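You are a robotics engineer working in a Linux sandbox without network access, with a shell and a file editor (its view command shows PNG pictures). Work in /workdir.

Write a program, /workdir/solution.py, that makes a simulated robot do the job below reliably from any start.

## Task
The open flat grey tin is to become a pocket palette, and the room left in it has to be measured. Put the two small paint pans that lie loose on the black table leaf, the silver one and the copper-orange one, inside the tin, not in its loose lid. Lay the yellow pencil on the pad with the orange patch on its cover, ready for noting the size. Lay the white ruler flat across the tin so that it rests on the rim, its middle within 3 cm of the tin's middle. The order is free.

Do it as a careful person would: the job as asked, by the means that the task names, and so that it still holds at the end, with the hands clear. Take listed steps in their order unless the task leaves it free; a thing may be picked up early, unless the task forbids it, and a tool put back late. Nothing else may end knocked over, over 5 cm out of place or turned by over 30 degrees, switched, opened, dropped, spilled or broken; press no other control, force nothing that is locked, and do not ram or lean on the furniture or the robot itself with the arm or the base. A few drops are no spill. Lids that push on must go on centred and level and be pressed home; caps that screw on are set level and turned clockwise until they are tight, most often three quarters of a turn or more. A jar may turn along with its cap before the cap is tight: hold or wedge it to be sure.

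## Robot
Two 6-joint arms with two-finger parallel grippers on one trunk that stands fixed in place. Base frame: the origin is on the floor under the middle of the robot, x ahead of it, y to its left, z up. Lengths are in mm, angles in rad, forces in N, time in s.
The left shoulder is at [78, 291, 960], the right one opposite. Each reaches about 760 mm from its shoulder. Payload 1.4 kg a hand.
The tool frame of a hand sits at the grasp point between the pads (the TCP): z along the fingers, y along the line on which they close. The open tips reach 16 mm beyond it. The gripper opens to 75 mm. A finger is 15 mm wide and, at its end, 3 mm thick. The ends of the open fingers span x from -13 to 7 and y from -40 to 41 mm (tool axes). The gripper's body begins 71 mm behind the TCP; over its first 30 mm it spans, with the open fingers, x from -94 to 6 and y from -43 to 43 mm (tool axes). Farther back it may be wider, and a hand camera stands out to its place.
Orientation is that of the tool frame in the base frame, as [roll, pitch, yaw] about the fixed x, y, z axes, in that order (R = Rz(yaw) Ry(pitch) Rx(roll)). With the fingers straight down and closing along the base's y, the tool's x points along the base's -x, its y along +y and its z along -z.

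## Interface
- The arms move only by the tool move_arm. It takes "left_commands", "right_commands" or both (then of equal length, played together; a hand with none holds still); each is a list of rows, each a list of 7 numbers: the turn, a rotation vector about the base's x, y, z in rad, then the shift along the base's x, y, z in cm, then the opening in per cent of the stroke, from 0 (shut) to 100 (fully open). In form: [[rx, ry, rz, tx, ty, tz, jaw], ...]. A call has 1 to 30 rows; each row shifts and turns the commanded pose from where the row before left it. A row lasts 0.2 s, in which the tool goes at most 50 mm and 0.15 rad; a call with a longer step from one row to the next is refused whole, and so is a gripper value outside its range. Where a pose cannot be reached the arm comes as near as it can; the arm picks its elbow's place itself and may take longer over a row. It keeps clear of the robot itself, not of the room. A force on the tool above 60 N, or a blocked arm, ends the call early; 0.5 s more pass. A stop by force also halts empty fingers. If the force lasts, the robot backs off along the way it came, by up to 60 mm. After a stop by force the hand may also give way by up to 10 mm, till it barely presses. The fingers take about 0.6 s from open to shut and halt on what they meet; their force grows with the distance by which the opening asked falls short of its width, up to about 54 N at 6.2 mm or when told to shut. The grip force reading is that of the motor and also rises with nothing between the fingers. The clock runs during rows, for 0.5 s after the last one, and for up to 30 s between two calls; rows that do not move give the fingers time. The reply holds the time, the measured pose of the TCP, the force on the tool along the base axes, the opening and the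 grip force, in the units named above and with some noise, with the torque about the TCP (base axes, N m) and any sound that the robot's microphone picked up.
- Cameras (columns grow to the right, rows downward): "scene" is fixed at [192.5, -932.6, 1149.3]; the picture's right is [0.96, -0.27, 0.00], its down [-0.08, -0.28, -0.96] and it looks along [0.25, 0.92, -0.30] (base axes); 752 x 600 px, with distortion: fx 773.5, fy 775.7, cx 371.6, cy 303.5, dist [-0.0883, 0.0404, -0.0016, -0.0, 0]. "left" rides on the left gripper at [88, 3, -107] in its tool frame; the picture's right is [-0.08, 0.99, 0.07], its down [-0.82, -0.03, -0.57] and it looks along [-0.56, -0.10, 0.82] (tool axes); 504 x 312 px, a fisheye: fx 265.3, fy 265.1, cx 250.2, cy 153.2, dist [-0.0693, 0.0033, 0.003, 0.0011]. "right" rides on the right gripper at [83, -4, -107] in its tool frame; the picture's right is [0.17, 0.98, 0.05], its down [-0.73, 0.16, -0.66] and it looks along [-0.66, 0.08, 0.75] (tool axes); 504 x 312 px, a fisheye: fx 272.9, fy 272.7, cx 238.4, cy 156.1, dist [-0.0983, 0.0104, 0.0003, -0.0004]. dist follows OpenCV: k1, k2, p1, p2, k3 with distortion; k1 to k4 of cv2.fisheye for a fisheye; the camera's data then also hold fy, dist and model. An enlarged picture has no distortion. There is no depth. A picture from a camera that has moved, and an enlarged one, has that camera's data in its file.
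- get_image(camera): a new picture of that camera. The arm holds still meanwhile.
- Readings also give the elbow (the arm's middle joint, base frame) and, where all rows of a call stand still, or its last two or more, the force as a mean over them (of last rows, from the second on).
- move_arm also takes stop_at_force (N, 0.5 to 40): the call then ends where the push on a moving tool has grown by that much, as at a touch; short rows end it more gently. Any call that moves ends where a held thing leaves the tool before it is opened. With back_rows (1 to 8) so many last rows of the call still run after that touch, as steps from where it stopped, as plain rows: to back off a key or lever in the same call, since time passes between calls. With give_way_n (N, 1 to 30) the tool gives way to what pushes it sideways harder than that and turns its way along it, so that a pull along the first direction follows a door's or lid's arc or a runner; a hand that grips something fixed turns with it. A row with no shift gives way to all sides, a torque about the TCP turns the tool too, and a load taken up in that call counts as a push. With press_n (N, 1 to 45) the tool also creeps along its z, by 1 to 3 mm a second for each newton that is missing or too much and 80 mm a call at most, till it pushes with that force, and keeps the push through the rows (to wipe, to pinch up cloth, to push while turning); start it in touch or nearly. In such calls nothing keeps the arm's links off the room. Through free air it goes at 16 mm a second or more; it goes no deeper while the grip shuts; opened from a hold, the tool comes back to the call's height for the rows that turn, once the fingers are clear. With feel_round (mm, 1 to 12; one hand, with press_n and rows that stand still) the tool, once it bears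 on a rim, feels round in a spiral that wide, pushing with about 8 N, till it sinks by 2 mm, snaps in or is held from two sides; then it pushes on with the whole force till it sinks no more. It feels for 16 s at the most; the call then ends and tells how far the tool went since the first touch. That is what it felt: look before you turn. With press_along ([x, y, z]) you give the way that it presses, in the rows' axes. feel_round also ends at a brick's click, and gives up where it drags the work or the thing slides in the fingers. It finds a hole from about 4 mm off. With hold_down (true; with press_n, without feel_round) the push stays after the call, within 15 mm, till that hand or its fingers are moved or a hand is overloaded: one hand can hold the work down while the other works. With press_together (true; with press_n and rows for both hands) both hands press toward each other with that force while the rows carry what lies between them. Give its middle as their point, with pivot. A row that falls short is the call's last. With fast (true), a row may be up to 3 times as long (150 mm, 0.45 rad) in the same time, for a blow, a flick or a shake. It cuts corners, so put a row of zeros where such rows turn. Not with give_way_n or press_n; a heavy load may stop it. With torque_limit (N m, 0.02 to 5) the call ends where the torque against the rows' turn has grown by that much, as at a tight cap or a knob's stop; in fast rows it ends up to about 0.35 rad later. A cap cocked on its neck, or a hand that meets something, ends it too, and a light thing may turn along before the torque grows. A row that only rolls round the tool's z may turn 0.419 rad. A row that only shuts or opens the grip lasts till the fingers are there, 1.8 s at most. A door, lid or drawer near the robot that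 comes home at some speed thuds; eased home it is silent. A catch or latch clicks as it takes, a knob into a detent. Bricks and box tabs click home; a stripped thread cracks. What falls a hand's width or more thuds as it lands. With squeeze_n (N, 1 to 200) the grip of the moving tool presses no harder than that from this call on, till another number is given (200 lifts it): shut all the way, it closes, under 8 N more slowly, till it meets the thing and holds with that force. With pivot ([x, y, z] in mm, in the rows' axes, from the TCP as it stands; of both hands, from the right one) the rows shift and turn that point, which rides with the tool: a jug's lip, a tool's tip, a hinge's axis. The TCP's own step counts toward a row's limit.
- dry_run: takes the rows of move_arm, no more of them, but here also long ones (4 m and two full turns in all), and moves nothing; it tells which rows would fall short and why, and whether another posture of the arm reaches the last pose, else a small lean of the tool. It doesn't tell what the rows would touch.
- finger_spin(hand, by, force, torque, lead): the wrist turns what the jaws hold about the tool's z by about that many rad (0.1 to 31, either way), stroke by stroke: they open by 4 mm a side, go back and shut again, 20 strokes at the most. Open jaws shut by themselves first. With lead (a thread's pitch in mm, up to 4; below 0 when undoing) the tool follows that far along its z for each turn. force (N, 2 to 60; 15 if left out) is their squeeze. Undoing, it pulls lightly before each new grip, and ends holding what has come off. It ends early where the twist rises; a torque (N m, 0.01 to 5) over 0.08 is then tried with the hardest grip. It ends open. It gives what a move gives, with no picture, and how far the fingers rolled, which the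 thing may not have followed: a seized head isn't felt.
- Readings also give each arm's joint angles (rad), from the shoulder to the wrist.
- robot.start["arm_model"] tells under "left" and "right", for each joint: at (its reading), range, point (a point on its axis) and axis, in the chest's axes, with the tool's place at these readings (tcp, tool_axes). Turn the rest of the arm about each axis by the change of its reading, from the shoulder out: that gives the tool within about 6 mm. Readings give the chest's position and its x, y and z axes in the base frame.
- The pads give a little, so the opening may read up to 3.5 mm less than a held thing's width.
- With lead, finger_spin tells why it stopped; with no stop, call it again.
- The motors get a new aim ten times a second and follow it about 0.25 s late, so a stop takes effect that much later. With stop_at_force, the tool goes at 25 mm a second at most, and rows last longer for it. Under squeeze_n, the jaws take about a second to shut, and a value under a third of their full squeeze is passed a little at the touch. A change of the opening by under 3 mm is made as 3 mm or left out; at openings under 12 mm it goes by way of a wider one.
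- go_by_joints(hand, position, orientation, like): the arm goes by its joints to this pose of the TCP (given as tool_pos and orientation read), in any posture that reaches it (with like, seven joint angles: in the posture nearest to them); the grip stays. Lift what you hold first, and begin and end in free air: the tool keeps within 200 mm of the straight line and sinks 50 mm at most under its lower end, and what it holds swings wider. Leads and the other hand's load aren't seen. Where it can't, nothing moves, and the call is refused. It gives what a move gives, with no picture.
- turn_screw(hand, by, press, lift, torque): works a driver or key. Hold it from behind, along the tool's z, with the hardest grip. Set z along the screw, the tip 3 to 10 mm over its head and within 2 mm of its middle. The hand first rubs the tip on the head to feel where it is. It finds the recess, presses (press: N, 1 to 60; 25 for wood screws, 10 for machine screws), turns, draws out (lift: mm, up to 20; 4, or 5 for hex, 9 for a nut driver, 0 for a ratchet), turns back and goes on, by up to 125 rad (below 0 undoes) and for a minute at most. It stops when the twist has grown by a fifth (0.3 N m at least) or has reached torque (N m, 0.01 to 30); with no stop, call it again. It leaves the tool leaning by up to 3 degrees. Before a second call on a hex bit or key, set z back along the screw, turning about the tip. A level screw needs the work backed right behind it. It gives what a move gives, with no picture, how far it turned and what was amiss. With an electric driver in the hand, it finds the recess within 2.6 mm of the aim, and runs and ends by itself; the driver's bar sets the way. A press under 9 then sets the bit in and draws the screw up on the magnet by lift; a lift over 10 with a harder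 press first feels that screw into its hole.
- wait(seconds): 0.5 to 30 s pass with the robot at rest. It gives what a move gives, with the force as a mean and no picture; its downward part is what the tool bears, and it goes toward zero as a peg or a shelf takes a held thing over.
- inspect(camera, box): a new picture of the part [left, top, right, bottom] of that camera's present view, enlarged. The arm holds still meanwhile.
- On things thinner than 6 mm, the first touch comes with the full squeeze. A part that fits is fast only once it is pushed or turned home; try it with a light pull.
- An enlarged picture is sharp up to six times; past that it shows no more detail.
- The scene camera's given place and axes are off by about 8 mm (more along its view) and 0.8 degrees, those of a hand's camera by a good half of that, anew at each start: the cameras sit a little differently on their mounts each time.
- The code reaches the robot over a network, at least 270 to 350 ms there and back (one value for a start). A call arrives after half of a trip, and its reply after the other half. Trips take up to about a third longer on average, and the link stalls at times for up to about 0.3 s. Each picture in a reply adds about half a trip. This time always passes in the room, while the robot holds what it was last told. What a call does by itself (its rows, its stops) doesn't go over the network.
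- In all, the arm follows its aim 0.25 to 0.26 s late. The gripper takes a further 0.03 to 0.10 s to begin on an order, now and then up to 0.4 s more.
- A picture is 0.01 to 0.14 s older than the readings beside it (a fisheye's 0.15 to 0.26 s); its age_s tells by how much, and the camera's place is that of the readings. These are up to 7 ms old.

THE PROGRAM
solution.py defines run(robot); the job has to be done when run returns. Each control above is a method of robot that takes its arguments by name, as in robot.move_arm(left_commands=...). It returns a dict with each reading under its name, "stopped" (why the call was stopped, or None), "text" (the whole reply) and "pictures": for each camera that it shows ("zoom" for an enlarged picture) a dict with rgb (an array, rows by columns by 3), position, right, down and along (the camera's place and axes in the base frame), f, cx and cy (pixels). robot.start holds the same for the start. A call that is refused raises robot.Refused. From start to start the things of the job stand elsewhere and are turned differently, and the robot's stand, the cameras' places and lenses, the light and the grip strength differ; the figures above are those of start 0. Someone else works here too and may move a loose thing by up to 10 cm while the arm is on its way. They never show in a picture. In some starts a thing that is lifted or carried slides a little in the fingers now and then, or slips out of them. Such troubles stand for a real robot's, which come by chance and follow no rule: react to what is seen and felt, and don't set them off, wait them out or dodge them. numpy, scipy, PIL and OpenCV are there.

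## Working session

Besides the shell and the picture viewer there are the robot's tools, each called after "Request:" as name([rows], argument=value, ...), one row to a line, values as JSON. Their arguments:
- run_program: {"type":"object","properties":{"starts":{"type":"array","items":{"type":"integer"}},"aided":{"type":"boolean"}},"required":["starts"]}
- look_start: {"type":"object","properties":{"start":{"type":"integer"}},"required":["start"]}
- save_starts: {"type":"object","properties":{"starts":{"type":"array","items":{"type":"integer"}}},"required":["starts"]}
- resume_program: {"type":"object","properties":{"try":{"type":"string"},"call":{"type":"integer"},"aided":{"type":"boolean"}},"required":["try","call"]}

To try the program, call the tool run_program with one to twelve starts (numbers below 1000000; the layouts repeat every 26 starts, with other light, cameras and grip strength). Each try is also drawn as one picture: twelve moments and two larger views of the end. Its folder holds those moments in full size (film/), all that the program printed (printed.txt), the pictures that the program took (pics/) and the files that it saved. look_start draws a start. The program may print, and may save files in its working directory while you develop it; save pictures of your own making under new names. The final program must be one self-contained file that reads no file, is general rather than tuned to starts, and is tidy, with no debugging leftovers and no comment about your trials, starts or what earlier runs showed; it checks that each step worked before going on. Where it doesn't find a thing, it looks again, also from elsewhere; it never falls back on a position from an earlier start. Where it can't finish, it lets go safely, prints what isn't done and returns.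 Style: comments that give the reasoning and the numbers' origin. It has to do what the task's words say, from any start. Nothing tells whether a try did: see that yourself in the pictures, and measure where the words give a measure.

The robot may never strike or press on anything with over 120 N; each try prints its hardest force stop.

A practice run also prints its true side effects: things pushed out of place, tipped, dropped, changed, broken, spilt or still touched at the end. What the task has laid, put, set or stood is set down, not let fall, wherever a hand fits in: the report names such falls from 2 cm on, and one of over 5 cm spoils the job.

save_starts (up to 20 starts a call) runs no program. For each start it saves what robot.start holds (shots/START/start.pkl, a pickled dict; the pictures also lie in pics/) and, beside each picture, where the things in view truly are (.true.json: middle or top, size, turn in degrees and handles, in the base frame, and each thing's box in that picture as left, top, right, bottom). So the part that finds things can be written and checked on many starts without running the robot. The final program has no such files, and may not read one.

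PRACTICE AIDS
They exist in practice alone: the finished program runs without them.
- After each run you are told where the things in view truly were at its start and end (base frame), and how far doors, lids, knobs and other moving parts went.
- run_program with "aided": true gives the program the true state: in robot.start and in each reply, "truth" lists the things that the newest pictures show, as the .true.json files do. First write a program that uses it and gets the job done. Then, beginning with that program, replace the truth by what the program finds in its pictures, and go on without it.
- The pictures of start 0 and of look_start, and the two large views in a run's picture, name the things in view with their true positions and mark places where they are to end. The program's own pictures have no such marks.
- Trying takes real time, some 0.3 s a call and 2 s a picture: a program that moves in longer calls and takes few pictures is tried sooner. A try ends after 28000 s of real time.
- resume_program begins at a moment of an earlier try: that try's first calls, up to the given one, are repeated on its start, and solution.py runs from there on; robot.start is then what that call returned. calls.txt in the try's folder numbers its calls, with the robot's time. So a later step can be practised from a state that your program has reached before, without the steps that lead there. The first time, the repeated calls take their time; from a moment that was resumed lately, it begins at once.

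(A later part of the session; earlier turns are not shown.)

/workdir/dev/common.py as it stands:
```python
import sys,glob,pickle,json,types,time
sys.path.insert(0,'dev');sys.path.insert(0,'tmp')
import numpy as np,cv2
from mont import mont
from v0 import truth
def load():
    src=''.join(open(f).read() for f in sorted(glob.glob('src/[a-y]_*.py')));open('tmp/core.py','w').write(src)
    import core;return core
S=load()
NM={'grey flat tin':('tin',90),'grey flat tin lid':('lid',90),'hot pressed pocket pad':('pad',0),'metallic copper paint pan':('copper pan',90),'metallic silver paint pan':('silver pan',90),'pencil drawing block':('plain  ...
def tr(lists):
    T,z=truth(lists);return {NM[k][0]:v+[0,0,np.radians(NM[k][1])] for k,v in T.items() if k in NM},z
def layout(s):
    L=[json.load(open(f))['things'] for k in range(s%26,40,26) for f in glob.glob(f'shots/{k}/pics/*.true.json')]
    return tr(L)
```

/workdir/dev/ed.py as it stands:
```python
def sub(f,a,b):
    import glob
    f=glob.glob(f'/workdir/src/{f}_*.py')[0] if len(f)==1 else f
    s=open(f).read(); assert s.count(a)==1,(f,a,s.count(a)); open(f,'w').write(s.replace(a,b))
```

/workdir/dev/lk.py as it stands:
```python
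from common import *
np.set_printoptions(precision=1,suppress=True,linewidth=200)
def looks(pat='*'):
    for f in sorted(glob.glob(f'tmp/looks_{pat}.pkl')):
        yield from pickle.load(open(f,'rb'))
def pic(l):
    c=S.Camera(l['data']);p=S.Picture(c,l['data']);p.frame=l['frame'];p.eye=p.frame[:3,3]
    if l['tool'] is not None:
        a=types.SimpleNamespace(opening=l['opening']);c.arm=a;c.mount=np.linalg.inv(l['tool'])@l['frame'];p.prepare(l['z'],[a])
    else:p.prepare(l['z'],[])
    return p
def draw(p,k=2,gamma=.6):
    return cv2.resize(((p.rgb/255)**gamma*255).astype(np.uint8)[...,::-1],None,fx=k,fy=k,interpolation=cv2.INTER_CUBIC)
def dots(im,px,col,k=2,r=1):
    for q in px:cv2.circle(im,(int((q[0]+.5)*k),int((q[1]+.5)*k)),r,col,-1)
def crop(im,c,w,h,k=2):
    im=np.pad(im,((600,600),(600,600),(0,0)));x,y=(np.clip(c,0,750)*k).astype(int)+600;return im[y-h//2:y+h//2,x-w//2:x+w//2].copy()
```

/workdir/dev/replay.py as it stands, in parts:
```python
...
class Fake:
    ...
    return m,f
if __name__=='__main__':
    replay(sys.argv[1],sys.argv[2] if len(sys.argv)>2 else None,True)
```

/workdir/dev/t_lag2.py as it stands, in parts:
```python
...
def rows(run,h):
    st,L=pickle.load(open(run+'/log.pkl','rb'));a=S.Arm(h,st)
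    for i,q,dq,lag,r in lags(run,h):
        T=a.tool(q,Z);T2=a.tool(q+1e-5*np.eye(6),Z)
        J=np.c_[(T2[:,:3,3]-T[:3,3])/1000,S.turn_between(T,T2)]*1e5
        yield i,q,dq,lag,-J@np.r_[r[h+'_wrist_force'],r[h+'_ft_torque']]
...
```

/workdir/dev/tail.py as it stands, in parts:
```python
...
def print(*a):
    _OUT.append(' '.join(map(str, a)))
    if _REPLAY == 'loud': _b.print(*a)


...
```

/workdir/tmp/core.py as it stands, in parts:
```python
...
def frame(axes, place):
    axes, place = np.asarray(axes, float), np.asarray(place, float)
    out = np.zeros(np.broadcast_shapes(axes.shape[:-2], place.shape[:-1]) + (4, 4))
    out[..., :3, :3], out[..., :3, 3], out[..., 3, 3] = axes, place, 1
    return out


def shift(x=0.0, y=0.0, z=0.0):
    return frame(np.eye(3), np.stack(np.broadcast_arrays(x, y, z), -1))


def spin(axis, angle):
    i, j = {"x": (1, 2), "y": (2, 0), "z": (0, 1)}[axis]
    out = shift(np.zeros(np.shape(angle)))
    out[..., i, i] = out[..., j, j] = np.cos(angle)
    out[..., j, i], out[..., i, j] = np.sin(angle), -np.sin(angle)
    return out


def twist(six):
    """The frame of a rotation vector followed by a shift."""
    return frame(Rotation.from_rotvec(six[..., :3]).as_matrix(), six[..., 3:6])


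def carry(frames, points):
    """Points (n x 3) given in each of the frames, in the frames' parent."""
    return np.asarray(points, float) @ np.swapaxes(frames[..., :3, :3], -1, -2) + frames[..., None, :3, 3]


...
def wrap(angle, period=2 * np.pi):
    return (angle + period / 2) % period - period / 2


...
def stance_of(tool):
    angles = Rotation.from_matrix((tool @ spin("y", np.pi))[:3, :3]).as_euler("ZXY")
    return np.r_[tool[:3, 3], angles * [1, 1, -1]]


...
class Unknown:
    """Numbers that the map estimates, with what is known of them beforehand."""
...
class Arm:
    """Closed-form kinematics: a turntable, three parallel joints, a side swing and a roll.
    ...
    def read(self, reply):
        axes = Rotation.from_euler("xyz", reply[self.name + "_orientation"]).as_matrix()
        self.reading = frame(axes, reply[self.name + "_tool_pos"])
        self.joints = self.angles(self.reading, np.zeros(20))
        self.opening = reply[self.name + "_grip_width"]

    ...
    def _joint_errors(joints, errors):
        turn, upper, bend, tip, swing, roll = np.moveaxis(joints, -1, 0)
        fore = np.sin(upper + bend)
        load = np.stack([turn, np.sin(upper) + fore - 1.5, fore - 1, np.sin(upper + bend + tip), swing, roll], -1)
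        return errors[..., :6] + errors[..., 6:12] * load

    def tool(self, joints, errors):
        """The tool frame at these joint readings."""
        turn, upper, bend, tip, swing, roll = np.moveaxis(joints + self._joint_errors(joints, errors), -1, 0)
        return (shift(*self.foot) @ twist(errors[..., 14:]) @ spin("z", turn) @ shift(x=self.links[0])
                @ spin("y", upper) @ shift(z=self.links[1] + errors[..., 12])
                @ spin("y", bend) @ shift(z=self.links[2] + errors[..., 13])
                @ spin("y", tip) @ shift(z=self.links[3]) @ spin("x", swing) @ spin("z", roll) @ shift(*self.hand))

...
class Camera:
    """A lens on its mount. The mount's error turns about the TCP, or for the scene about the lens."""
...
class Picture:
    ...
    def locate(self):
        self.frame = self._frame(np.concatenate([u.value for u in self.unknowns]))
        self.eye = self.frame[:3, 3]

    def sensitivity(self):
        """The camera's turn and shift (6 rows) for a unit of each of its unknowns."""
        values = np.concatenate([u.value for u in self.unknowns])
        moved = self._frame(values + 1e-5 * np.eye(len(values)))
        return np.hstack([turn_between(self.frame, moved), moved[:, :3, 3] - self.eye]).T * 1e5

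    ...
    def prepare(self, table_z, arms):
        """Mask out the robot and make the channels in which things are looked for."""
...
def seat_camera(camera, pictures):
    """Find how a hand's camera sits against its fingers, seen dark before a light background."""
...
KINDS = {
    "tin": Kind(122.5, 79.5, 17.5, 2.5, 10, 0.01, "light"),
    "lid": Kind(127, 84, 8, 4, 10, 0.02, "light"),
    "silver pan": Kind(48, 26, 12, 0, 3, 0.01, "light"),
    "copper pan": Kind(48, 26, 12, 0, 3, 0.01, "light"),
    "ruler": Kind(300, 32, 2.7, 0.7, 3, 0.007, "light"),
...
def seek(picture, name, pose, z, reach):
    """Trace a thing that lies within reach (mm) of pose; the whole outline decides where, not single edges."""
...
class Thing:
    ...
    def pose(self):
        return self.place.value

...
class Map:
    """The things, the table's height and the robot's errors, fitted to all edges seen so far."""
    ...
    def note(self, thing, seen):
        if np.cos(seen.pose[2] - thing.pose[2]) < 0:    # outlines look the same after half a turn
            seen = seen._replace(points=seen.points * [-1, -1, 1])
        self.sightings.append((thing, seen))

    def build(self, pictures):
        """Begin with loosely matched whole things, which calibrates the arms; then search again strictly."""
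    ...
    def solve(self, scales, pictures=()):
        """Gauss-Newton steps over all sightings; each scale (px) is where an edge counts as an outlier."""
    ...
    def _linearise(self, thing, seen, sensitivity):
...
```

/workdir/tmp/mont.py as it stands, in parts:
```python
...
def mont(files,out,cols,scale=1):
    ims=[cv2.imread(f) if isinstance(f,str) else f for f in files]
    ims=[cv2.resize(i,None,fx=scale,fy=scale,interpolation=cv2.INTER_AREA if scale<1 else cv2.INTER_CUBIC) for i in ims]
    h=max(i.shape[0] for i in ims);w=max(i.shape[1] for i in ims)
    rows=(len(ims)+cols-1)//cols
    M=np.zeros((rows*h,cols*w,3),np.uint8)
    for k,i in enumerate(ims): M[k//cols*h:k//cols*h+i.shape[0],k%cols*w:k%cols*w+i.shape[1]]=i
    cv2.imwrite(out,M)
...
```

View /workdir/tmp/h.png

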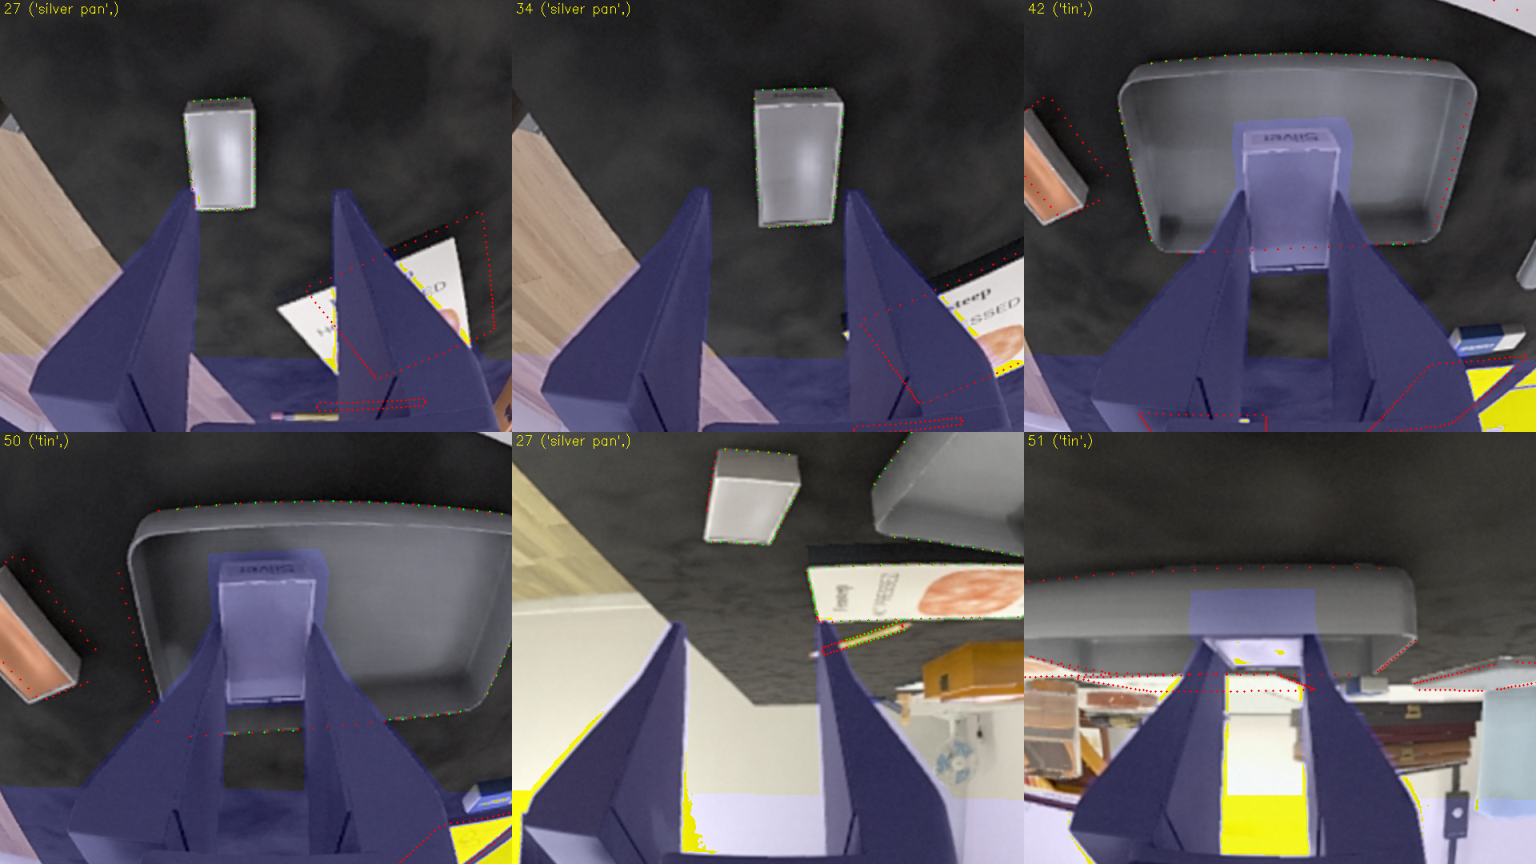

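```bash
cd /workdir && cat > dev/t_back.py <<'EOF'
# per-picture joint errors with loose joint play, things anchored on the truth
from lk import *
from replay import Fake
class Pic(S.Picture):
    def __init__(s,c,d):
        s.slop=S.Unknown(np.array([.3,.05,.05,1.5,2,2])*S.DEG);super().__init__(c,d)
        if c.arm:s.unknowns.append(s.slop);s.locate()
    def _frame(s,v):
        if not s.camera.arm or v.shape[-1]==32:return super()._frame(v)
        return s.camera.arm.tool(s.joints+v[...,32:],v[...,12:32])@S.twist(v[...,:6])@S.twist(v[...,6:12])@s.camera.mount
def go(run):
    f=Fake(run);st=f.start;nsv=11
    arms={h:S.Arm(h,st) for h in('left','right')};cams={c:S.Camera(st['pictures'][c],arms.get(c)) for c in st['pictures']}
    F={'left':[],'right':[]};P=[];M=S.Map(780);TR={};T0={}
    for i,(n,kw,r) in enumerate([('x',0,st)]+f.log):
        for t in r.get('truth') or []:
            if 'centre' in t and t['name'] in NM:k=NM[t['name']][0];TR[k]=np.r_[t['centre'],t.get('yaw',0)];T0.setdefault(k,TR[k])
        if n=='move_arm':
            for a in arms.values():q=a.joints;a.read(r);a.dq=np.where(abs(a.joints-q)>.01,a.joints-q,getattr(a,'dq',0))
        if n!='get_image':continue
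        c=kw['camera'];p=Pic(cams[c],r['pictures'][c]);p.n=i;p.dq=c in F and arms[c].dq
        if c in F and len(F[c])<2:
            F[c].append(p)
            if len(F[c])==2: assert S.seat_camera(cams[c],F[c])
            continue
        p.prepare(M.z,arms.values());P.append(p)
        if len(P)==nsv:M.build(P)
        if len(P)>nsv:
            for k in list(M.things):
                if k in TR and abs(TR[k]-T0[k]).max()>1.1:del M.things[k]
            for k in sorted(M.things,key=lambda k:np.linalg.norm(M.things[k].pose[:2]-p.eye[:2])):
                if k=='lid':continue
                t=S.seek(p,k,M.things[k].pose,M.z,21 if not any(s.picture is p for _,s in M.sightings) else 9)
                if t and t.support>.85 and t.share>.45:M.note(M.things[k],t);M.solve((20,4,1),[p])
    M.solve((1,.5,.5),P);out=[]
    for p in P:
        a=p.camera.arm;k=sum(s.picture is p and t.name!='lid' for t,s in M.sightings)
        if a and k:out.append((run,a.name,p.n,k,p.joints,a._joint_errors(p.joints,a.errors.value)+p.slop.value,p.dq,a.tool(p.joints+p.slop.value,a.errors.value)))
    return out
if __name__=='__main__':
    for run in sys.argv[1:]:pickle.dump(go(run),open('tmp/back_'+run.split('/')[-1]+'.pkl','wb'))
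EOF
export OMP_NUM_THREADS=1 OPENBLAS_NUM_THREADS=1; python dev/t_back.py runs/009_start{1,2,3} & python dev/t_back.py runs/009_start{4,6,9}; wait
cat > dev/t_back2.py <<'EOF'
from lk import *
def plot(x,y,c,title,xr,yr=3.5):
    im=np.full((190,250,3),255,np.uint8);cv2.line(im,(125,0),(125,190),(200,)*3)
    for g in range(-3,4):cv2.line(im,(0,int(95-g/yr*95)),(250,int(95-g/yr*95)),(225,)*3)
    for a,b,k in zip(x,y-np.median(y),c):cv2.circle(im,(int(125+a/xr*125),int(95-b/yr*95)),3,k,-1)
    cv2.rectangle(im,(0,0),(249,189),0);cv2.putText(im,title,(3,12),0,.4,0);return im
if __name__=='__main__':
  ims=[];j=int(sys.argv[1])
  for f in sorted(glob.glob('tmp/back_*')):
    D=pickle.load(open(f,'rb'))
    for h in('left','right'):
        d=[x for x in D if x[1]==h];q=np.array([x[4] for x in d]);e=np.array([x[5] for x in d]);dq=np.array([x[6] for x in d])
        c=[((0,0,255) if x[6][j]>0 else (255,0,0)) if x[3]>1 else ((150,150,255) if x[6][j]>0 else (255,180,150)) for x in d]
        X={3:(q+e)[:,1:4].sum(1)-np.pi,4:(q+e)[:,4],5:(q+e)[:,1:4].sum(1)-np.pi}[j]
        ims+=[plot(X,e[:,j]/S.DEG,c,f[-10:-4]+h+' vs angle',.8),plot(q[:,5],e[:,j]/S.DEG,c,'vs roll',2.2)]
  mont(ims,'tmp/h.png',6,1)
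EOF
python dev/t_back2.py 4
```

```text
(no output)
```

View /workdir/tmp/h.png

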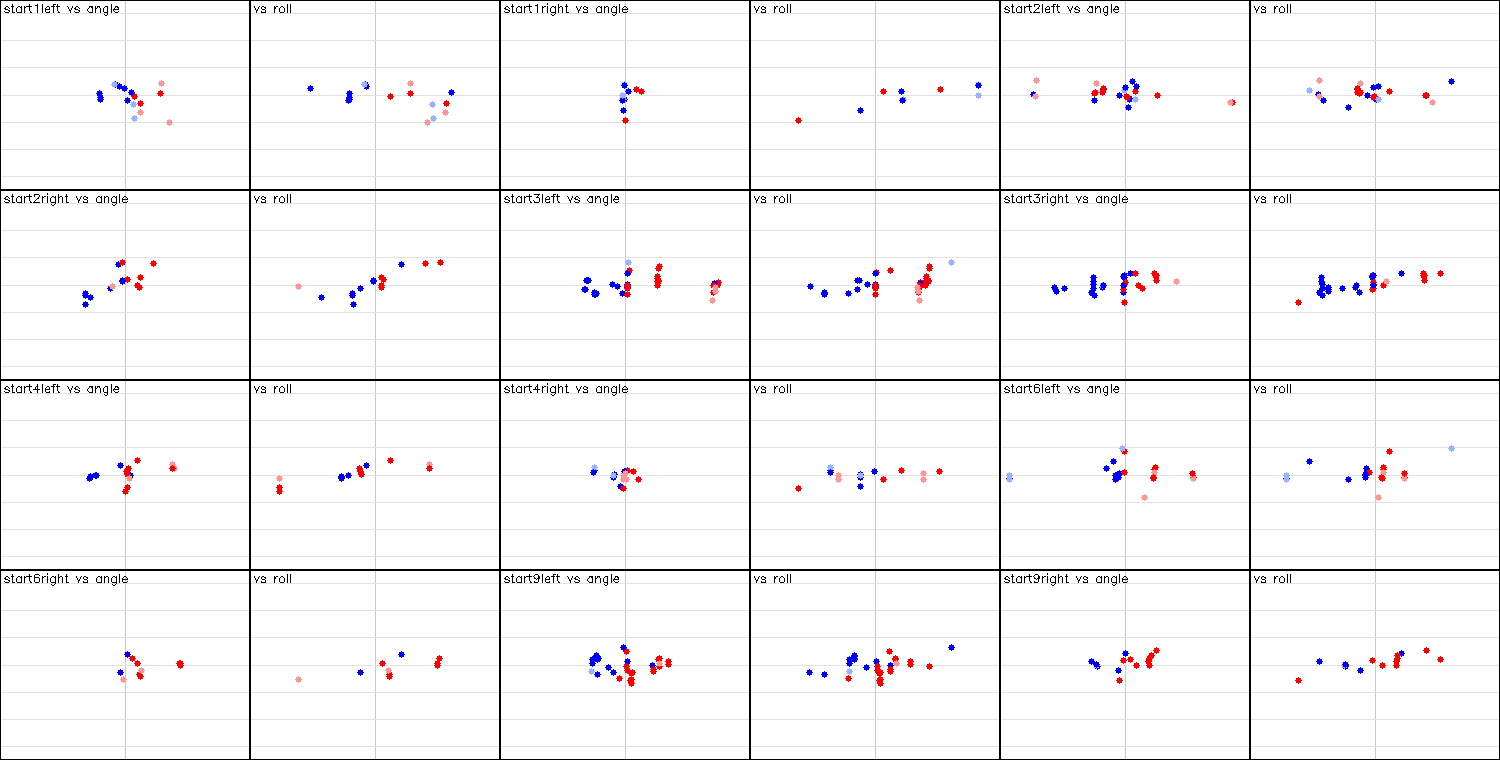

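```bash
cd /workdir && python - <<'EOF'
import sys;sys.path.insert(0,'dev')
from lk import *
np.set_printoptions(precision=2)
for x in pickle.load(open('tmp/back_009_start1.pkl','rb')):
    if x[1]=='left':print(x[2],x[3],x[4],x[5]/S.DEG)
EOF
python dev/t_back2.py 5
```

```text
11 6 [-0.47  0.31  1.18  1.65 -0.01 -0.47] [ 0.65 -1.51  1.49 -3.85  1.49  0.06]
14 5 [-0.25  0.6   0.93  1.63 -0.04 -1.14] [ 0.56 -1.39  1.49 -3.79  1.93  0.4 ]
17 6 [-0.3   0.28  1.44  0.93 -0.07 -0.14] [ 0.34 -1.52  1.49 -3.73  2.   -0.12]
20 7 [0.06 0.46 1.11 1.47 0.03 0.26] [ 0.57 -1.41  1.49 -4.05  1.65  0.23]
23 2 [0.05 0.62 0.91 1.66 0.01 1.35] [ 0.94 -1.35  1.5  -4.01  1.78  0.43]
27 2 [-0.58  1.11  0.37  1.58  0.08  1.26] [ 1.74 -1.14  1.52 -3.54  1.37 -0.05]
34 1 [-0.61  1.05  0.63  1.4   0.08  1.24] [ 0.87 -1.21  1.49 -2.79  1.06 -0.22]
42 1 [-0.26  1.04  0.57  1.46  0.04  1.03] [ 1.01 -1.21  1.49 -3.94  0.81 -0.07]
50 1 [-0.29  0.99  0.79  1.28  0.03  1.02] [ 0.97 -1.23  1.49 -3.37  1.34  0.14]
55 2 [-0.27  0.54  1.4   0.96  0.19  0.62] [ 0.72 -1.41  1.51 -3.56  1.73  0.21]
58 1 [-0.28  0.6   1.46  0.86  0.19  0.62] [ 0.69 -1.41  1.5  -3.32  2.11  0.25]
64 2 [-0.21  1.04  0.58  1.27 -0.19 -0.45] [ 0.96 -1.18  1.5  -3.52  1.74 -0.84]
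68 2 [-0.2   1.06  0.67  1.15 -0.18 -0.45] [ 0.67 -1.2   1.5  -3.59  1.52 -0.99]
71 2 [-0.2   1.05  0.52  1.33 -0.18 -0.45] [ 1.04 -1.16  1.51 -3.51  1.6  -0.91]
94 2 [-0.05  0.65  1.23  0.97 -0.1  -0.17] [ 0.64 -1.35  1.5  -3.89  2.08 -0.01]
96 2 [-0.05  0.71  1.28  0.86 -0.1  -0.18] [ 0.66 -1.34  1.51 -3.86  2.07 -0.05]
101 1 [-0.05  0.71  1.26  0.9  -0.1  -0.18] [ 0.67 -1.35  1.5  -3.75  2.07  0.16]
110 1 [-0.18  1.01  0.52  1.45  0.27  0.92] [ 0.85 -1.2   1.5  -3.8   0.66 -1.24]
```

View /workdir/tmp/h.png

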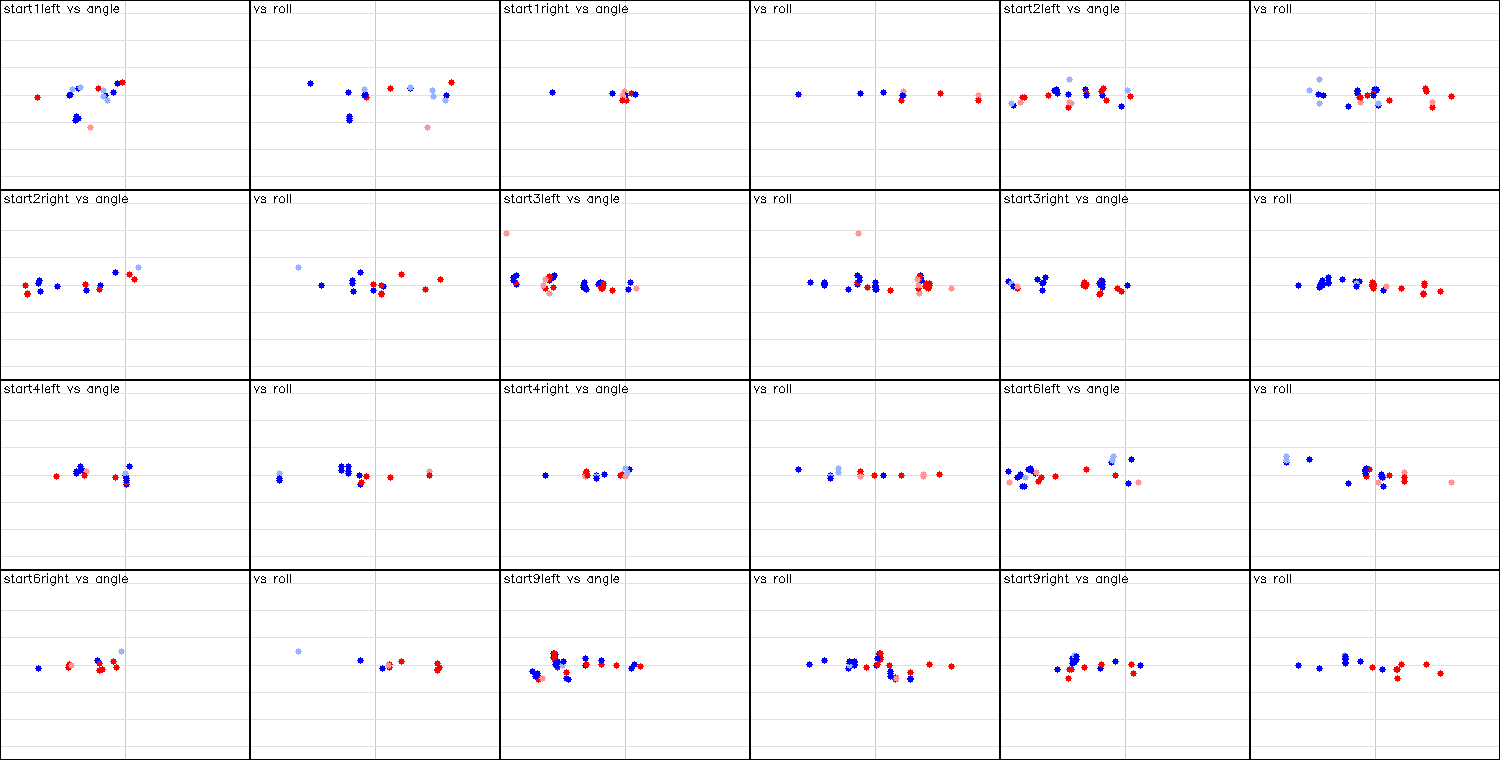

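```bash
cd /workdir && cat > dev/t_held.py <<'EOF'
from lk import *
np.set_printoptions(precision=2)
for run in sys.argv[1:]:
    st,L=pickle.load(open(run+'/log.pkl','rb'));A=[S.Arm(h,st) for h in('left','right')];last=None
    print(run,[t['size'] for t in st['truth'] if t['name']=='grey flat tin' and 'centre' in t])
    for i,(n,kw,r) in enumerate(L):
        if n!='move_arm':continue
        for a in A:
            a.read(r)
            if a.name+'_commands' in kw and kw[a.name+'_commands'][0][6]==0 and a.opening>4:
                P=S.carry(a.reading,[S.PINCH])[0]
                t=min((t for t in r['truth'] if 'centre' in t and NM.get(t['name'],[0])[0] in S.TARGET),key=lambda t:np.linalg.norm(t['centre']-P)+99*(abs(S.KINDS[NM[t['name']][0]].width-a.opening)>3))
                d=(t['centre']-P)@S.spin('z',a.joints[0])[:3,:3];yaw=S.wrap(t['yaw']*S.DEG-S.stance_of(a.reading)[3],np.pi/2)/S.DEG
                if last is None or abs(a.joints-last).max()>.15:print(i+1,a.name[0],NM[t['name']][0][:3],a.joints,'out,side,up',d.round(),'yaw %.1f'%yaw);last=a.joints
EOF
python dev/t_held.py runs/009_start1 runs/009_start6
```

```text
runs/009_start1 [[80.0, 123.0, 17.0]]
38 l sil [-0.6   1.09  0.61  1.37  0.08  1.24] out,side,up [ 4. -0. -2.] yaw 1.7
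41 l sil [-0.26  1.04  0.57  1.46  0.05  1.03] out,side,up [ 4.  5. -2.] yaw 2.0
43 l sil [-0.28  0.99  0.73  1.36  0.05  1.02] out,side,up [ 2.  4. -2.] yaw 1.4
60 l cop [-0.28  0.63  1.49  0.8   0.2   0.62] out,side,up [ 1. -4.  5.] yaw 1.2
63 l cop [-0.21  1.04  0.58  1.27 -0.19 -0.45] out,side,up [5. 5. 1.] yaw 1.9
79 r pen [-0.05  1.14  0.55  1.43 -0.03  0.49] out,side,up [-7.  2. -0.] yaw 0.2
82 r pen [ 0.23  1.09  0.51  1.51 -0.04  1.83] out,side,up [ 0.  3. -3.] yaw 0.1
99 l rul [-0.05  0.73  1.32  0.8  -0.1  -0.18] out,side,up [-0. -0.  2.] yaw 0.5
102 l rul [-0.17  0.98  0.69  1.3   0.29  0.92] out,side,up [ 3.  8. -2.] yaw 1.9
runs/009_start6 [[80.0, 123.0, 17.0]]
36 l sil [-0.57  0.78  1.29  0.43  0.   -0.17] out,side,up [-1.  6. -8.] yaw -4.1
39 l sil [-0.34  1.13  0.47  0.94  0.49  0.52] out,side,up [  0.   2. -14.] yaw -3.5
59 l cop [-0.49  0.85  1.14  1.03 -0.69 -1.56] out,side,up [-3.  1. -4.] yaw -4.7
62 l cop [-0.36  1.27  0.24  0.84  0.19  0.05] out,side,up [ -7.   8. -19.] yaw -2.3
64 l cop [-0.4   1.22  0.4   0.74 -0.01 -0.16] out,side,up [ -7.   8. -16.] yaw -2.2
79 r pen [-0.02  1.07  0.7   1.08  0.1   0.25] out,side,up [-8.  1.  3.] yaw -1.8
82 r pen [0.34 0.88 0.88 1.28 0.35 1.11] out,side,up [-2. 11.  2.] yaw -1.5
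102 l rul [0.07 1.   0.91 0.52 0.24 0.15] out,side,up [ 11.  -5. -14.] yaw -2.6
105 l rul [-0.36  1.08  0.59  0.74  0.23  0.13] out,side,up [ 12.   1. -15.] yaw -2.8
```

```bash
cd /workdir && python - <<'EOF'
import sys;sys.path.insert(0,'dev')
from ed import sub
sub('dev/t_back.py','''    M.solve((1,.5,.5),P);out=[]
''','''    M.solve((1,.5,.5),P)
    SG=[(t,s) for t,s in M.sightings if t.name!='lid'];P=[p for p in P if any(s.picture is p for _,s in SG)];TH=list(dict.fromkeys(t for t,_ in SG))
    n0=1+8*len(TH);H=np.zeros((n0+6*len(P),)*2);g=np.zeros(len(H));H[0,0]=1e-3
    for i,t in enumerate(TH):at=slice(1+8*i,9+8*i);u=t.place;H[at,at]=u.information;g[at]=u.information@(u.mean-u.value)
    for t,s in SG:
        m,J=M._linearise(t,s,np.eye(6));W=J.T/(.64*(1+(m/.5)**2));at=np.r_[0,1+8*TH.index(t)+np.arange(8),n0+6*P.index(s.picture)+np.arange(6)];H[np.ix_(at,at)]+=W@J;g[at]+=W@m
    X=np.linalg.solve(H[:n0,:n0],H[:n0,n0:]).T
    return dict(H=H[n0:,n0:]-X@H[:n0,n0:],g=g[n0:]-X@g[:n0],cam={c.arm and c.arm.name:np.linalg.inv(c.error.information) for c in cams.values()},arms=arms,
      P=[dict(n=p.n,arm=p.camera.arm and p.camera.arm.name,S=p.sensitivity(),v=np.concatenate([u.value-u.mean for u in p.unknowns]),q=getattr(p,'joints',0),dq=p.dq,frame=p.frame) for p in P])
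''')
sub('dev/t_back.py','[.3,.05,.05,1.5,2,2]','[.7,.4,.4,.7,.7,.7]')
sub('dev/t_back.py','nsv=11',"nsv=9 if '007' in run else 11")
EOF
export OMP_NUM_THREADS=1 OPENBLAS_NUM_THREADS=1; python dev/t_back.py runs/009_start{1,2,3} runs/007_start{10,14} & python dev/t_back.py runs/009_start{4,6,9} ; wait
cat > dev/ard.py <<'EOF'
from lk import *
from scipy.linalg import block_diag
def chain(a,q):
    e=a.errors.value;t=q+a._joint_errors(q,e);F=[S.shift(*a.foot)@S.twist(e[14:20])@S.spin('z',t[0])]
    for sh,ax,an in((S.shift(x=a.links[0]),'y',t[1]),(S.shift(z=a.links[1]),'y',t[2]),(S.shift(z=a.links[2]),'y',t[3]),(S.shift(z=a.links[3]),'x',t[4]),(S.shift(),'z',t[5])):F.append(F[-1]@sh@S.spin(ax,an))
    return F
AX=[2,1,1,1,0,2]
def feats(a,p):
    F=chain(a,p['q']);eye=p['frame'][:3,3];q=p['q'];f={}
    rot=lambda T,k:np.r_[T[:3,k],np.cross(T[:3,k],eye-T[:3,3])]*S.DEG
    for k in range(3):f['foot r%d'%k]=[rot(S.shift(*a.foot),k)];f['foot t%d'%k]=[np.eye(6)[3+k]]
    tool=F[5]@S.shift(*a.hand)
    for j,T in enumerate(F):
        J=rot(T,AX[j]);ax=T[:3,AX[j]]
        for k in range(3):f['j%d r%d'%(j,k)]=[rot(T,k)];f['j%d t%d'%(j,k)]=[np.r_[0,0,0,T[:3,k]]]
        for k in range(6):f['j%d q%d'%(j,k)]=[J*(q[k]-[0,.7,1,1.2,0,0][k])]
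        for k in(1,2,4):f['j%d sin%d'%(j,k)]=[J*np.sin(k*q[j]),J*np.cos(k*q[j])]
        f['j%d dir'%j]=[J*np.sign(p['dq'][j])]
        if j:
            tq=lambda P:np.cross(P-T[:3,3],[0,0,-1])@ax/100
            t0=tq(S.carry(tool,[[0,0,-120]])[0]);t1=tq(S.carry(tool,[[100,0,-120]])[0])-t0
            f['j%d grav'%j]=[J*t0];f['j%d gravx'%j]=[J*t1]
            if j>2:f['j%d sgn'%j]=[J*np.tanh((t0-.3*t1)*30)]
        f['j%d white'%j]=[J]
    f['rot white']=[rot(tool,k) for k in range(3)];f['shift white']=list(np.eye(6)[3:])
    return f
def build(D):
    N=len(D['P']);K={};fix=np.zeros((6*N,6*N));PH={}
    mu=-np.concatenate([p['S']@p['v'] for p in D['P']])
    for h in('left','right',None):
        C=np.vstack([p['S'][:,6:12]*(p['arm']==h) for p in D['P']]);fix+=C@D['cam'][h]@C.T
        if not h:continue
        F=[feats(D['arms'][h],p) if p['arm']==h else None for p in D['P']];ex=next(f for f in F if f)
        for k in ex:
            B=[np.transpose(f[k]) if f else np.zeros((6,len(ex[k]))) for f in F];Ph=block_diag(*B) if 'white' in k else np.vstack(B);K[k]=K.get(k,0)+Ph@Ph.T;PH[h,k]=Ph
    return D['H'],D['g']-D['H']@mu,fix,K,PH
def evid(R,sig):
    tot=0;num=dict.fromkeys(sig,0);den=dict(num);AL=[]
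    for H,b,fix,K,_ in R:
        C=fix+sum(s*s*K[k] for k,s in sig.items());A=np.eye(len(H))+H@C;Ai=np.linalg.inv(A);al=Ai@b;W=Ai@H;AL.append(al)
        tot+=-.5*np.linalg.slogdet(A)[1]+.5*b@C@al
        for k in sig:num[k]+=al@K[k]@al;den[k]+=np.sum(W*K[k])
    return tot,{k:s*np.sqrt(max(num[k],1e-12)/max(den[k],1e-12)) for k,s in sig.items()},AL
if __name__=='__main__':
    R=[build(pickle.load(open(f,'rb'))) for f in sorted(glob.glob('tmp/back_*'))]
    sig={k:1. if ' t' in k or 'shift' in k else .3 for k in R[0][3]}
    for it in range(60):
        e,sig,AL=evid(R,sig);sig={k:s for k,s in sig.items() if s>.01}
    for k,s in sig.items():
        loss=e-evid(R,{a:b for a,b in sig.items() if a!=k})[0]
        if loss>1.5:print('%-11s %.2f loss %4.0f'%(k,s,loss),*([] if 'white' in k or 'sin' in k else ['%.1f'%(s*s*r[4][h,k].T@al)[0] for r,al in list(zip(R,AL))[:7] for h in('left','right')]))
EOF
python dev/ard.py
```

```text
foot r0     0.20 loss   16 0.0 0.1 -0.1 0.2 -0.1 -0.0 0.1 -0.5 0.2 -0.0 0.2 -0.1 -0.2 0.0
foot t0     9.69 loss   80 10.7 4.9 -0.2 -0.2 -11.7 9.0 -3.3 9.9 8.8 -6.7 10.3 -5.5 10.3 -11.4
foot r1     0.93 loss  544 -0.3 -0.5 -0.8 -0.2 -0.9 -0.6 -1.0 -0.7 -1.3 -1.0 -1.3 -1.0 -0.8 -0.8
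foot t1     3.60 loss   11 -3.0 6.3 -0.4 0.3 1.3 0.5 -0.0 -0.4 -2.5 1.0 2.8 -1.5 -4.0 3.4
j0 q1       0.36 loss   10 -0.3 0.1 -0.2 0.1 0.9 -0.0 -0.0 0.2 -0.0 -0.2 0.1 -0.0 0.4 0.0
j0 q2       0.24 loss    8 0.1 -0.1 -0.1 -0.0 -0.6 0.1 -0.1 -0.0 -0.1 -0.0 -0.0 0.0 -0.1 0.1
j0 q4       0.72 loss   22 -0.1 0.1 0.1 0.2 0.6 0.5 0.2 -2.1 0.1 0.2 0.1 0.5 -0.2 0.4
j0 sin4     0.06 loss    3
j0 dir      0.10 loss   53 -0.1 -0.1 -0.1 -0.1 -0.0 -0.1 -0.1 -0.1 -0.1 -0.1 -0.1 -0.1 -0.0 -0.1
j0 white    0.10 loss  305
j1 r0       0.15 loss    6 0.1 -0.1 0.0 0.0 -0.1 0.0 0.0 -0.2 0.1 0.0 0.0 -0.0 0.1 -0.2
j1 t0       4.13 loss   21 4.3 -0.7 2.3 -2.7 -4.3 0.4 1.3 4.4 2.1 2.0 0.1 0.3 8.6 4.2
j1 r2       0.09 loss    2 0.0 0.0 -0.0 -0.0 -0.1 -0.0 -0.0 -0.1 0.0 -0.0 -0.0 -0.0 -0.0 0.0
j1 t2       4.71 loss   48 -8.2 -2.9 -1.6 -4.6 7.1 -1.4 -0.5 -5.7 -3.6 -3.8 -1.4 -0.7 -8.3 -0.7
j1 q2       0.41 loss   10 -0.2 -0.0 -0.0 -0.1 -0.5 -0.1 -0.1 -0.3 -0.3 -0.2 -0.1 -0.2 -0.8 -0.3
j1 q5       0.03 loss    2 0.0 -0.0 0.0 -0.0 -0.0 0.0 -0.0 -0.0 0.0 0.0 -0.0 0.0 -0.0 0.0
j1 dir      0.04 loss   29 -0.1 -0.0 -0.0 -0.0 -0.0 0.0 -0.0 0.0 -0.0 -0.0 -0.0 -0.0 -0.0 -0.0
j1 grav     0.13 loss    7 0.1 0.0 0.1 0.0 0.1 0.1 0.1 0.1 0.1 0.1 0.2 0.1 0.0 0.0
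j2 t0       3.28 loss    8 -3.2 -0.7 0.6 0.2 5.5 1.6 1.7 -1.3 2.8 2.9 3.0 2.1 -5.2 -0.1
j2 sin2     0.19 loss    4
j2 sin4     0.08 loss    8
j3 r1       2.71 loss  302 4.4 3.1 0.8 -0.5 -3.4 1.7 -0.3 3.8 2.3 -1.6 2.4 -1.0 3.3 -2.8
j3 t2       3.99 loss   18 -7.1 -2.4 -1.2 -1.5 4.6 -2.9 -1.8 -4.1 -0.2 -3.3 -2.0 -1.6 -4.6 -5.0
j3 sin1     0.24 loss    3
j3 dir      0.02 loss    6 0.0 -0.0 0.0 -0.0 0.0 0.0 0.0 0.0 0.0 0.0 0.0 -0.0 0.0 0.0
j3 sgn      0.05 loss    7 0.0 -0.0 0.0 0.0 0.0 0.0 0.0 0.0 0.1 0.0 0.0 0.0 0.0 0.0
j4 r0       1.71 loss 1823 1.0 2.4 -0.3 0.4 1.1 1.7 1.9 -3.9 -0.4 1.1 2.3 0.5 -2.7 -0.0
j4 t1       0.79 loss    2 0.2 0.1 -0.2 -0.0 -0.2 0.2 0.6 -0.1 -0.6 0.5 0.1 0.1 -1.1 -0.2
j4 r2       1.76 loss    2 1.1 -0.5 0.3 -0.5 -0.5 -0.2 0.3 0.9 -0.3 0.8 -3.2 0.5 2.8 0.6
j4 grav     0.48 loss    3 0.4 0.1 0.2 0.4 -0.3 0.4 0.4 0.3 0.1 0.4 0.3 0.4 -0.0 0.3
j4 sgn      0.09 loss    5 0.0 0.0 0.1 0.1 0.1 0.1 0.0 0.0 0.0 0.0 0.1 0.1 0.2 0.0
j5 r1       0.20 loss    2 0.1 -0.1 -0.0 -0.1 -0.0 -0.1 -0.1 -0.2 -0.1 -0.3 -0.1 -0.1 -0.0 -0.2
j5 t1       0.47 loss    6 -0.2 -0.0 0.5 -0.2 0.7 0.1 0.1 0.3 -0.0 0.4 0.1 -0.1 0.7 -0.2
j5 r2       1.76 loss    2 1.1 -0.5 0.3 -0.5 -0.5 -0.2 0.3 0.9 -0.3 0.8 -3.2 0.5 2.8 0.6
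j5 q0       0.24 loss    3 -0.1 -0.0 -0.1 -0.1 0.3 0.0 -0.2 -0.4 -0.0 -0.1 -0.1 -0.1 -0.1 -0.2
shift white 0.42 loss  663
```

```bash
cd /workdir && python - <<'EOF'
import sys;sys.path.insert(0,'dev')
from ed import sub
sub('dev/ard.py','''    f['rot white']''','''    P=(tool[:3,3]-[480,a.side*150,850])/100;tc=S.shift(*tool[:3,3])
    for j,T in enumerate(F):f['j%d about tcp'%j]=[rot(S.frame(T[:3,:3],tool[:3,3]),AX[j])]
    for k in range(3):
        f['base r%d about tcp'%k]=[rot(tc,k)]
        for m in range(3):f['field t%d p%d'%(k,m)]=[np.eye(6)[3+k]*P[m]];f['field r%d p%d'%(k,m)]=[rot(tc,k)*P[m]]
        f['field t%d quad'%k]=[np.eye(6)[3+k]*P[m]*P[n] for m in range(3) for n in range(m+1)]
        f['field r%d quad'%k]=[rot(tc,k)*P[m]*P[n] for m in range(3) for n in range(m+1)]
    f['field tscale']=[np.r_[0,0,0,P]]
    f['rot white']''')
EOF
python dev/ard.py
```

```text
foot r0     0.15 loss    6 0.0 0.0 -0.0 0.1 0.0 -0.0 0.1 -0.2 0.2 -0.0 0.2 -0.1 -0.2 0.1
foot t0     7.47 loss   54 5.2 3.1 0.1 -2.5 -7.9 6.9 -3.3 6.8 7.2 -6.8 8.9 -5.9 5.2 -8.7
foot r1     0.93 loss  367 -0.6 -0.3 -0.9 -0.1 -0.9 -0.5 -1.1 -0.8 -1.1 -1.0 -1.3 -1.0 -0.8 -0.9
foot t1     2.99 loss    9 -1.1 3.4 -0.1 -0.2 0.5 0.7 1.4 -2.0 -1.5 0.2 2.9 -2.1 -3.6 3.4
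foot r2     0.32 loss    2 0.1 0.2 -0.1 0.1 0.1 -0.0 0.3 -0.4 -0.2 0.1 0.3 -0.0 -0.1 0.1
j0 q1       0.35 loss   10 -0.3 0.1 -0.2 0.1 0.9 -0.0 -0.0 0.2 -0.1 -0.3 0.1 -0.1 0.3 -0.1
j0 q2       0.25 loss    9 0.2 -0.1 -0.1 -0.0 -0.6 0.1 -0.2 -0.1 -0.1 -0.1 -0.0 -0.0 -0.1 0.1
j0 q4       0.76 loss   31 -0.1 0.2 0.2 0.3 0.8 0.5 0.1 -2.2 0.1 0.0 0.1 0.5 -0.4 0.1
j0 sin4     0.05 loss    2
j0 dir      0.09 loss   53 -0.1 -0.1 -0.1 -0.1 -0.0 -0.1 -0.1 -0.1 -0.1 -0.1 -0.1 -0.1 -0.0 -0.1
j0 white    0.10 loss  326
j1 r0       0.12 loss    3 0.0 -0.0 0.0 0.0 -0.1 0.0 0.1 -0.1 0.0 0.0 -0.0 -0.0 0.0 -0.1
j1 t0       5.03 loss   38 6.1 -0.3 1.6 -2.7 -8.9 -1.6 -0.3 4.7 2.3 -2.2 -1.8 -1.7 11.1 1.2
j1 q2       0.24 loss    5 0.1 0.0 0.0 -0.0 -0.4 -0.0 -0.0 0.1 -0.1 -0.0 0.0 -0.1 -0.4 -0.3
j1 q5       0.03 loss    2 0.0 -0.0 0.0 -0.0 -0.0 0.0 -0.0 -0.0 0.0 0.1 0.0 0.0 -0.0 0.0
j1 dir      0.03 loss   30 -0.1 -0.0 -0.0 -0.0 -0.0 0.0 -0.0 -0.0 -0.0 -0.0 -0.0 -0.0 -0.0 -0.0
j1 grav     0.18 loss   54 0.1 0.0 0.2 0.1 0.3 0.2 0.2 0.2 0.1 0.2 0.3 0.2 0.0 0.1
j1 white    0.02 loss    2
j2 sin2     0.20 loss    5
j2 sin4     0.08 loss    7
j3 r1       2.72 loss  742 4.5 2.8 0.7 -0.8 -4.3 1.3 -0.8 3.4 2.0 -1.8 2.0 -1.4 3.4 -3.1
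j3 r2       0.20 loss    4 0.1 -0.0 -0.0 -0.0 -0.0 0.0 -0.1 -0.2 0.1 -0.1 0.0 -0.0 0.4 -0.1
j3 q2       0.25 loss    4 -0.1 -0.0 0.1 -0.0 0.3 0.0 0.0 -0.3 0.0 0.0 0.0 0.1 -0.5 0.2
j3 dir      0.02 loss    6 0.0 -0.0 0.0 -0.0 0.0 0.0 0.0 0.0 0.0 0.0 0.0 -0.0 0.0 0.0
j3 grav     0.33 loss    6 0.1 0.0 0.0 0.0 0.4 0.1 0.2 0.3 0.2 -0.1 0.3 0.3 0.3 0.3
j3 gravx    0.15 loss    2 -0.2 0.0 -0.1 -0.0 0.2 -0.0 -0.0 0.1 0.1 0.2 0.0 0.0 -0.1 0.0
j3 sgn      0.04 loss    4 0.0 -0.0 0.0 0.0 -0.0 0.0 0.0 0.0 0.1 0.0 0.0 0.0 0.0 0.0
j4 r0       1.53 loss  168 0.9 2.1 -0.1 0.3 0.9 1.5 1.5 -3.4 -0.2 1.0 2.2 0.5 -2.2 0.1
j4 r2       1.74 loss    2 1.0 -0.5 0.4 -0.5 -0.6 -0.2 0.4 0.9 -0.3 0.8 -3.2 0.5 2.7 0.6
j4 grav     0.60 loss    8 0.3 0.2 0.3 0.5 -0.2 0.5 0.5 0.3 0.4 0.6 0.4 0.8 -0.1 0.6
j4 sgn      0.08 loss    4 0.0 0.0 0.0 0.0 0.0 0.1 0.0 0.1 0.0 0.0 0.1 0.1 0.1 0.0
j5 t1       0.48 loss    8 -0.1 -0.0 0.3 -0.1 1.0 0.3 0.2 0.4 -0.1 0.4 -0.0 0.0 0.3 -0.0
j5 r2       1.74 loss    2 1.0 -0.5 0.4 -0.5 -0.6 -0.2 0.4 0.9 -0.3 0.8 -3.2 0.5 2.7 0.6
j5 q4       0.44 loss   14 -0.0 -0.1 0.2 -0.1 0.4 0.1 -0.1 -0.7 -0.1 -0.2 -0.1 0.1 -0.6 -0.5
j5 sin4     0.04 loss    2
field t0 p0 0.74 loss    2 -1.0 -0.3 -0.3 -0.2 0.8 -0.6 -0.1 -0.3 0.3 -1.0 -0.3 0.0 0.0 -0.5
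field t0 quad 0.28 loss   14 -0.1 0.1 0.1 0.1 0.6 0.1 0.1 -0.2 0.2 0.1 0.1 0.1 -0.0 0.1
field tscale 1.53 loss   70 -2.9 -2.1 -0.7 -1.6 1.2 -0.5 -0.5 -1.4 -1.3 -1.1 -0.8 -0.7 -2.5 -1.0
shift white 0.36 loss  154
```

```bash
cd /workdir && cat > dev/ard2.py <<'EOF'
from ard import *
FS=sorted(glob.glob('tmp/back_*'));R=[build(pickle.load(open(f,'rb'))) for f in FS]
off=lambda v:{'j%d r%d'%(j,AX[j]):s for j,s in enumerate(v)}
cur={**off([1,2,2,2,1.2,1.6]),'j0 q0':.15,'j1 grav':.12,'j2 grav':.08,'j3 q3':.4,'j3 grav':.7,'j4 q4':.7,'j5 q5':.15,'j1 t2':3.5,'j2 t2':3.5,**{'foot r%d'%k:.55 for k in range(3)},**{'foot t%d'%k:4.5 for k in range(3)},'rot white':.1,'shift white':.8}
def new(rows,rw=.05,sw=.5,tw=.14,o=(.7,.7,.7,2.7,1.7,1.7)):
    return {**off(o),**{'j%d q%d'%(j,k):rows[j]*(1,1,.7,.7,2,.4)[k] for j in range(6) for k in range(6)},'j1 t0':4,'j1 t2':4,'j2 t2':4,'j3 t2':4,'foot r0':.3,'foot r1':.9,'foot r2':.3,'foot t0':9,'foot t1':4,'foot t2':5,'rot white':rw,'shift white':sw,'j0 white':tw}
base=[evid([r],cur)[0] for r in R]
for name,m in dict(a=new([.25]*6),b=new([.4,.25,.25,.25,.25,.25]),c=new([.25]*6,.1,.8,0),d=new([.4]*6),e=new([.15]*6),f=new([.25]*6,.03,.4),g=new([.25]*6,o=(1,2,2,2.7,1.7,1.7))).items():
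    d=np.array([evid([r],m)[0] for r in R])-base;print(name,d.round(),round(d.sum()))
EOF
python dev/ard2.py
```

```text
a [ 20.   3. 209. 122.  96.  11.  21.  45.] 527
b [ 20.   2. 213. 125.  93.   9.  19.  43.] 523
c [ 22.  -1. 199.  83.  17. -11.  49.   0.] 358
d [ 18.  -2. 211. 123.  84.   2.  19.  38.] 492
e [ 19.   5. 195. 112. 102.  16.  18.  47.] 514
f [ 19.   4. 202. 114. 107.  16. -11.  40.] 491
g [ 18.   1. 208. 121.  93.   9.  21.  43.] 513
```

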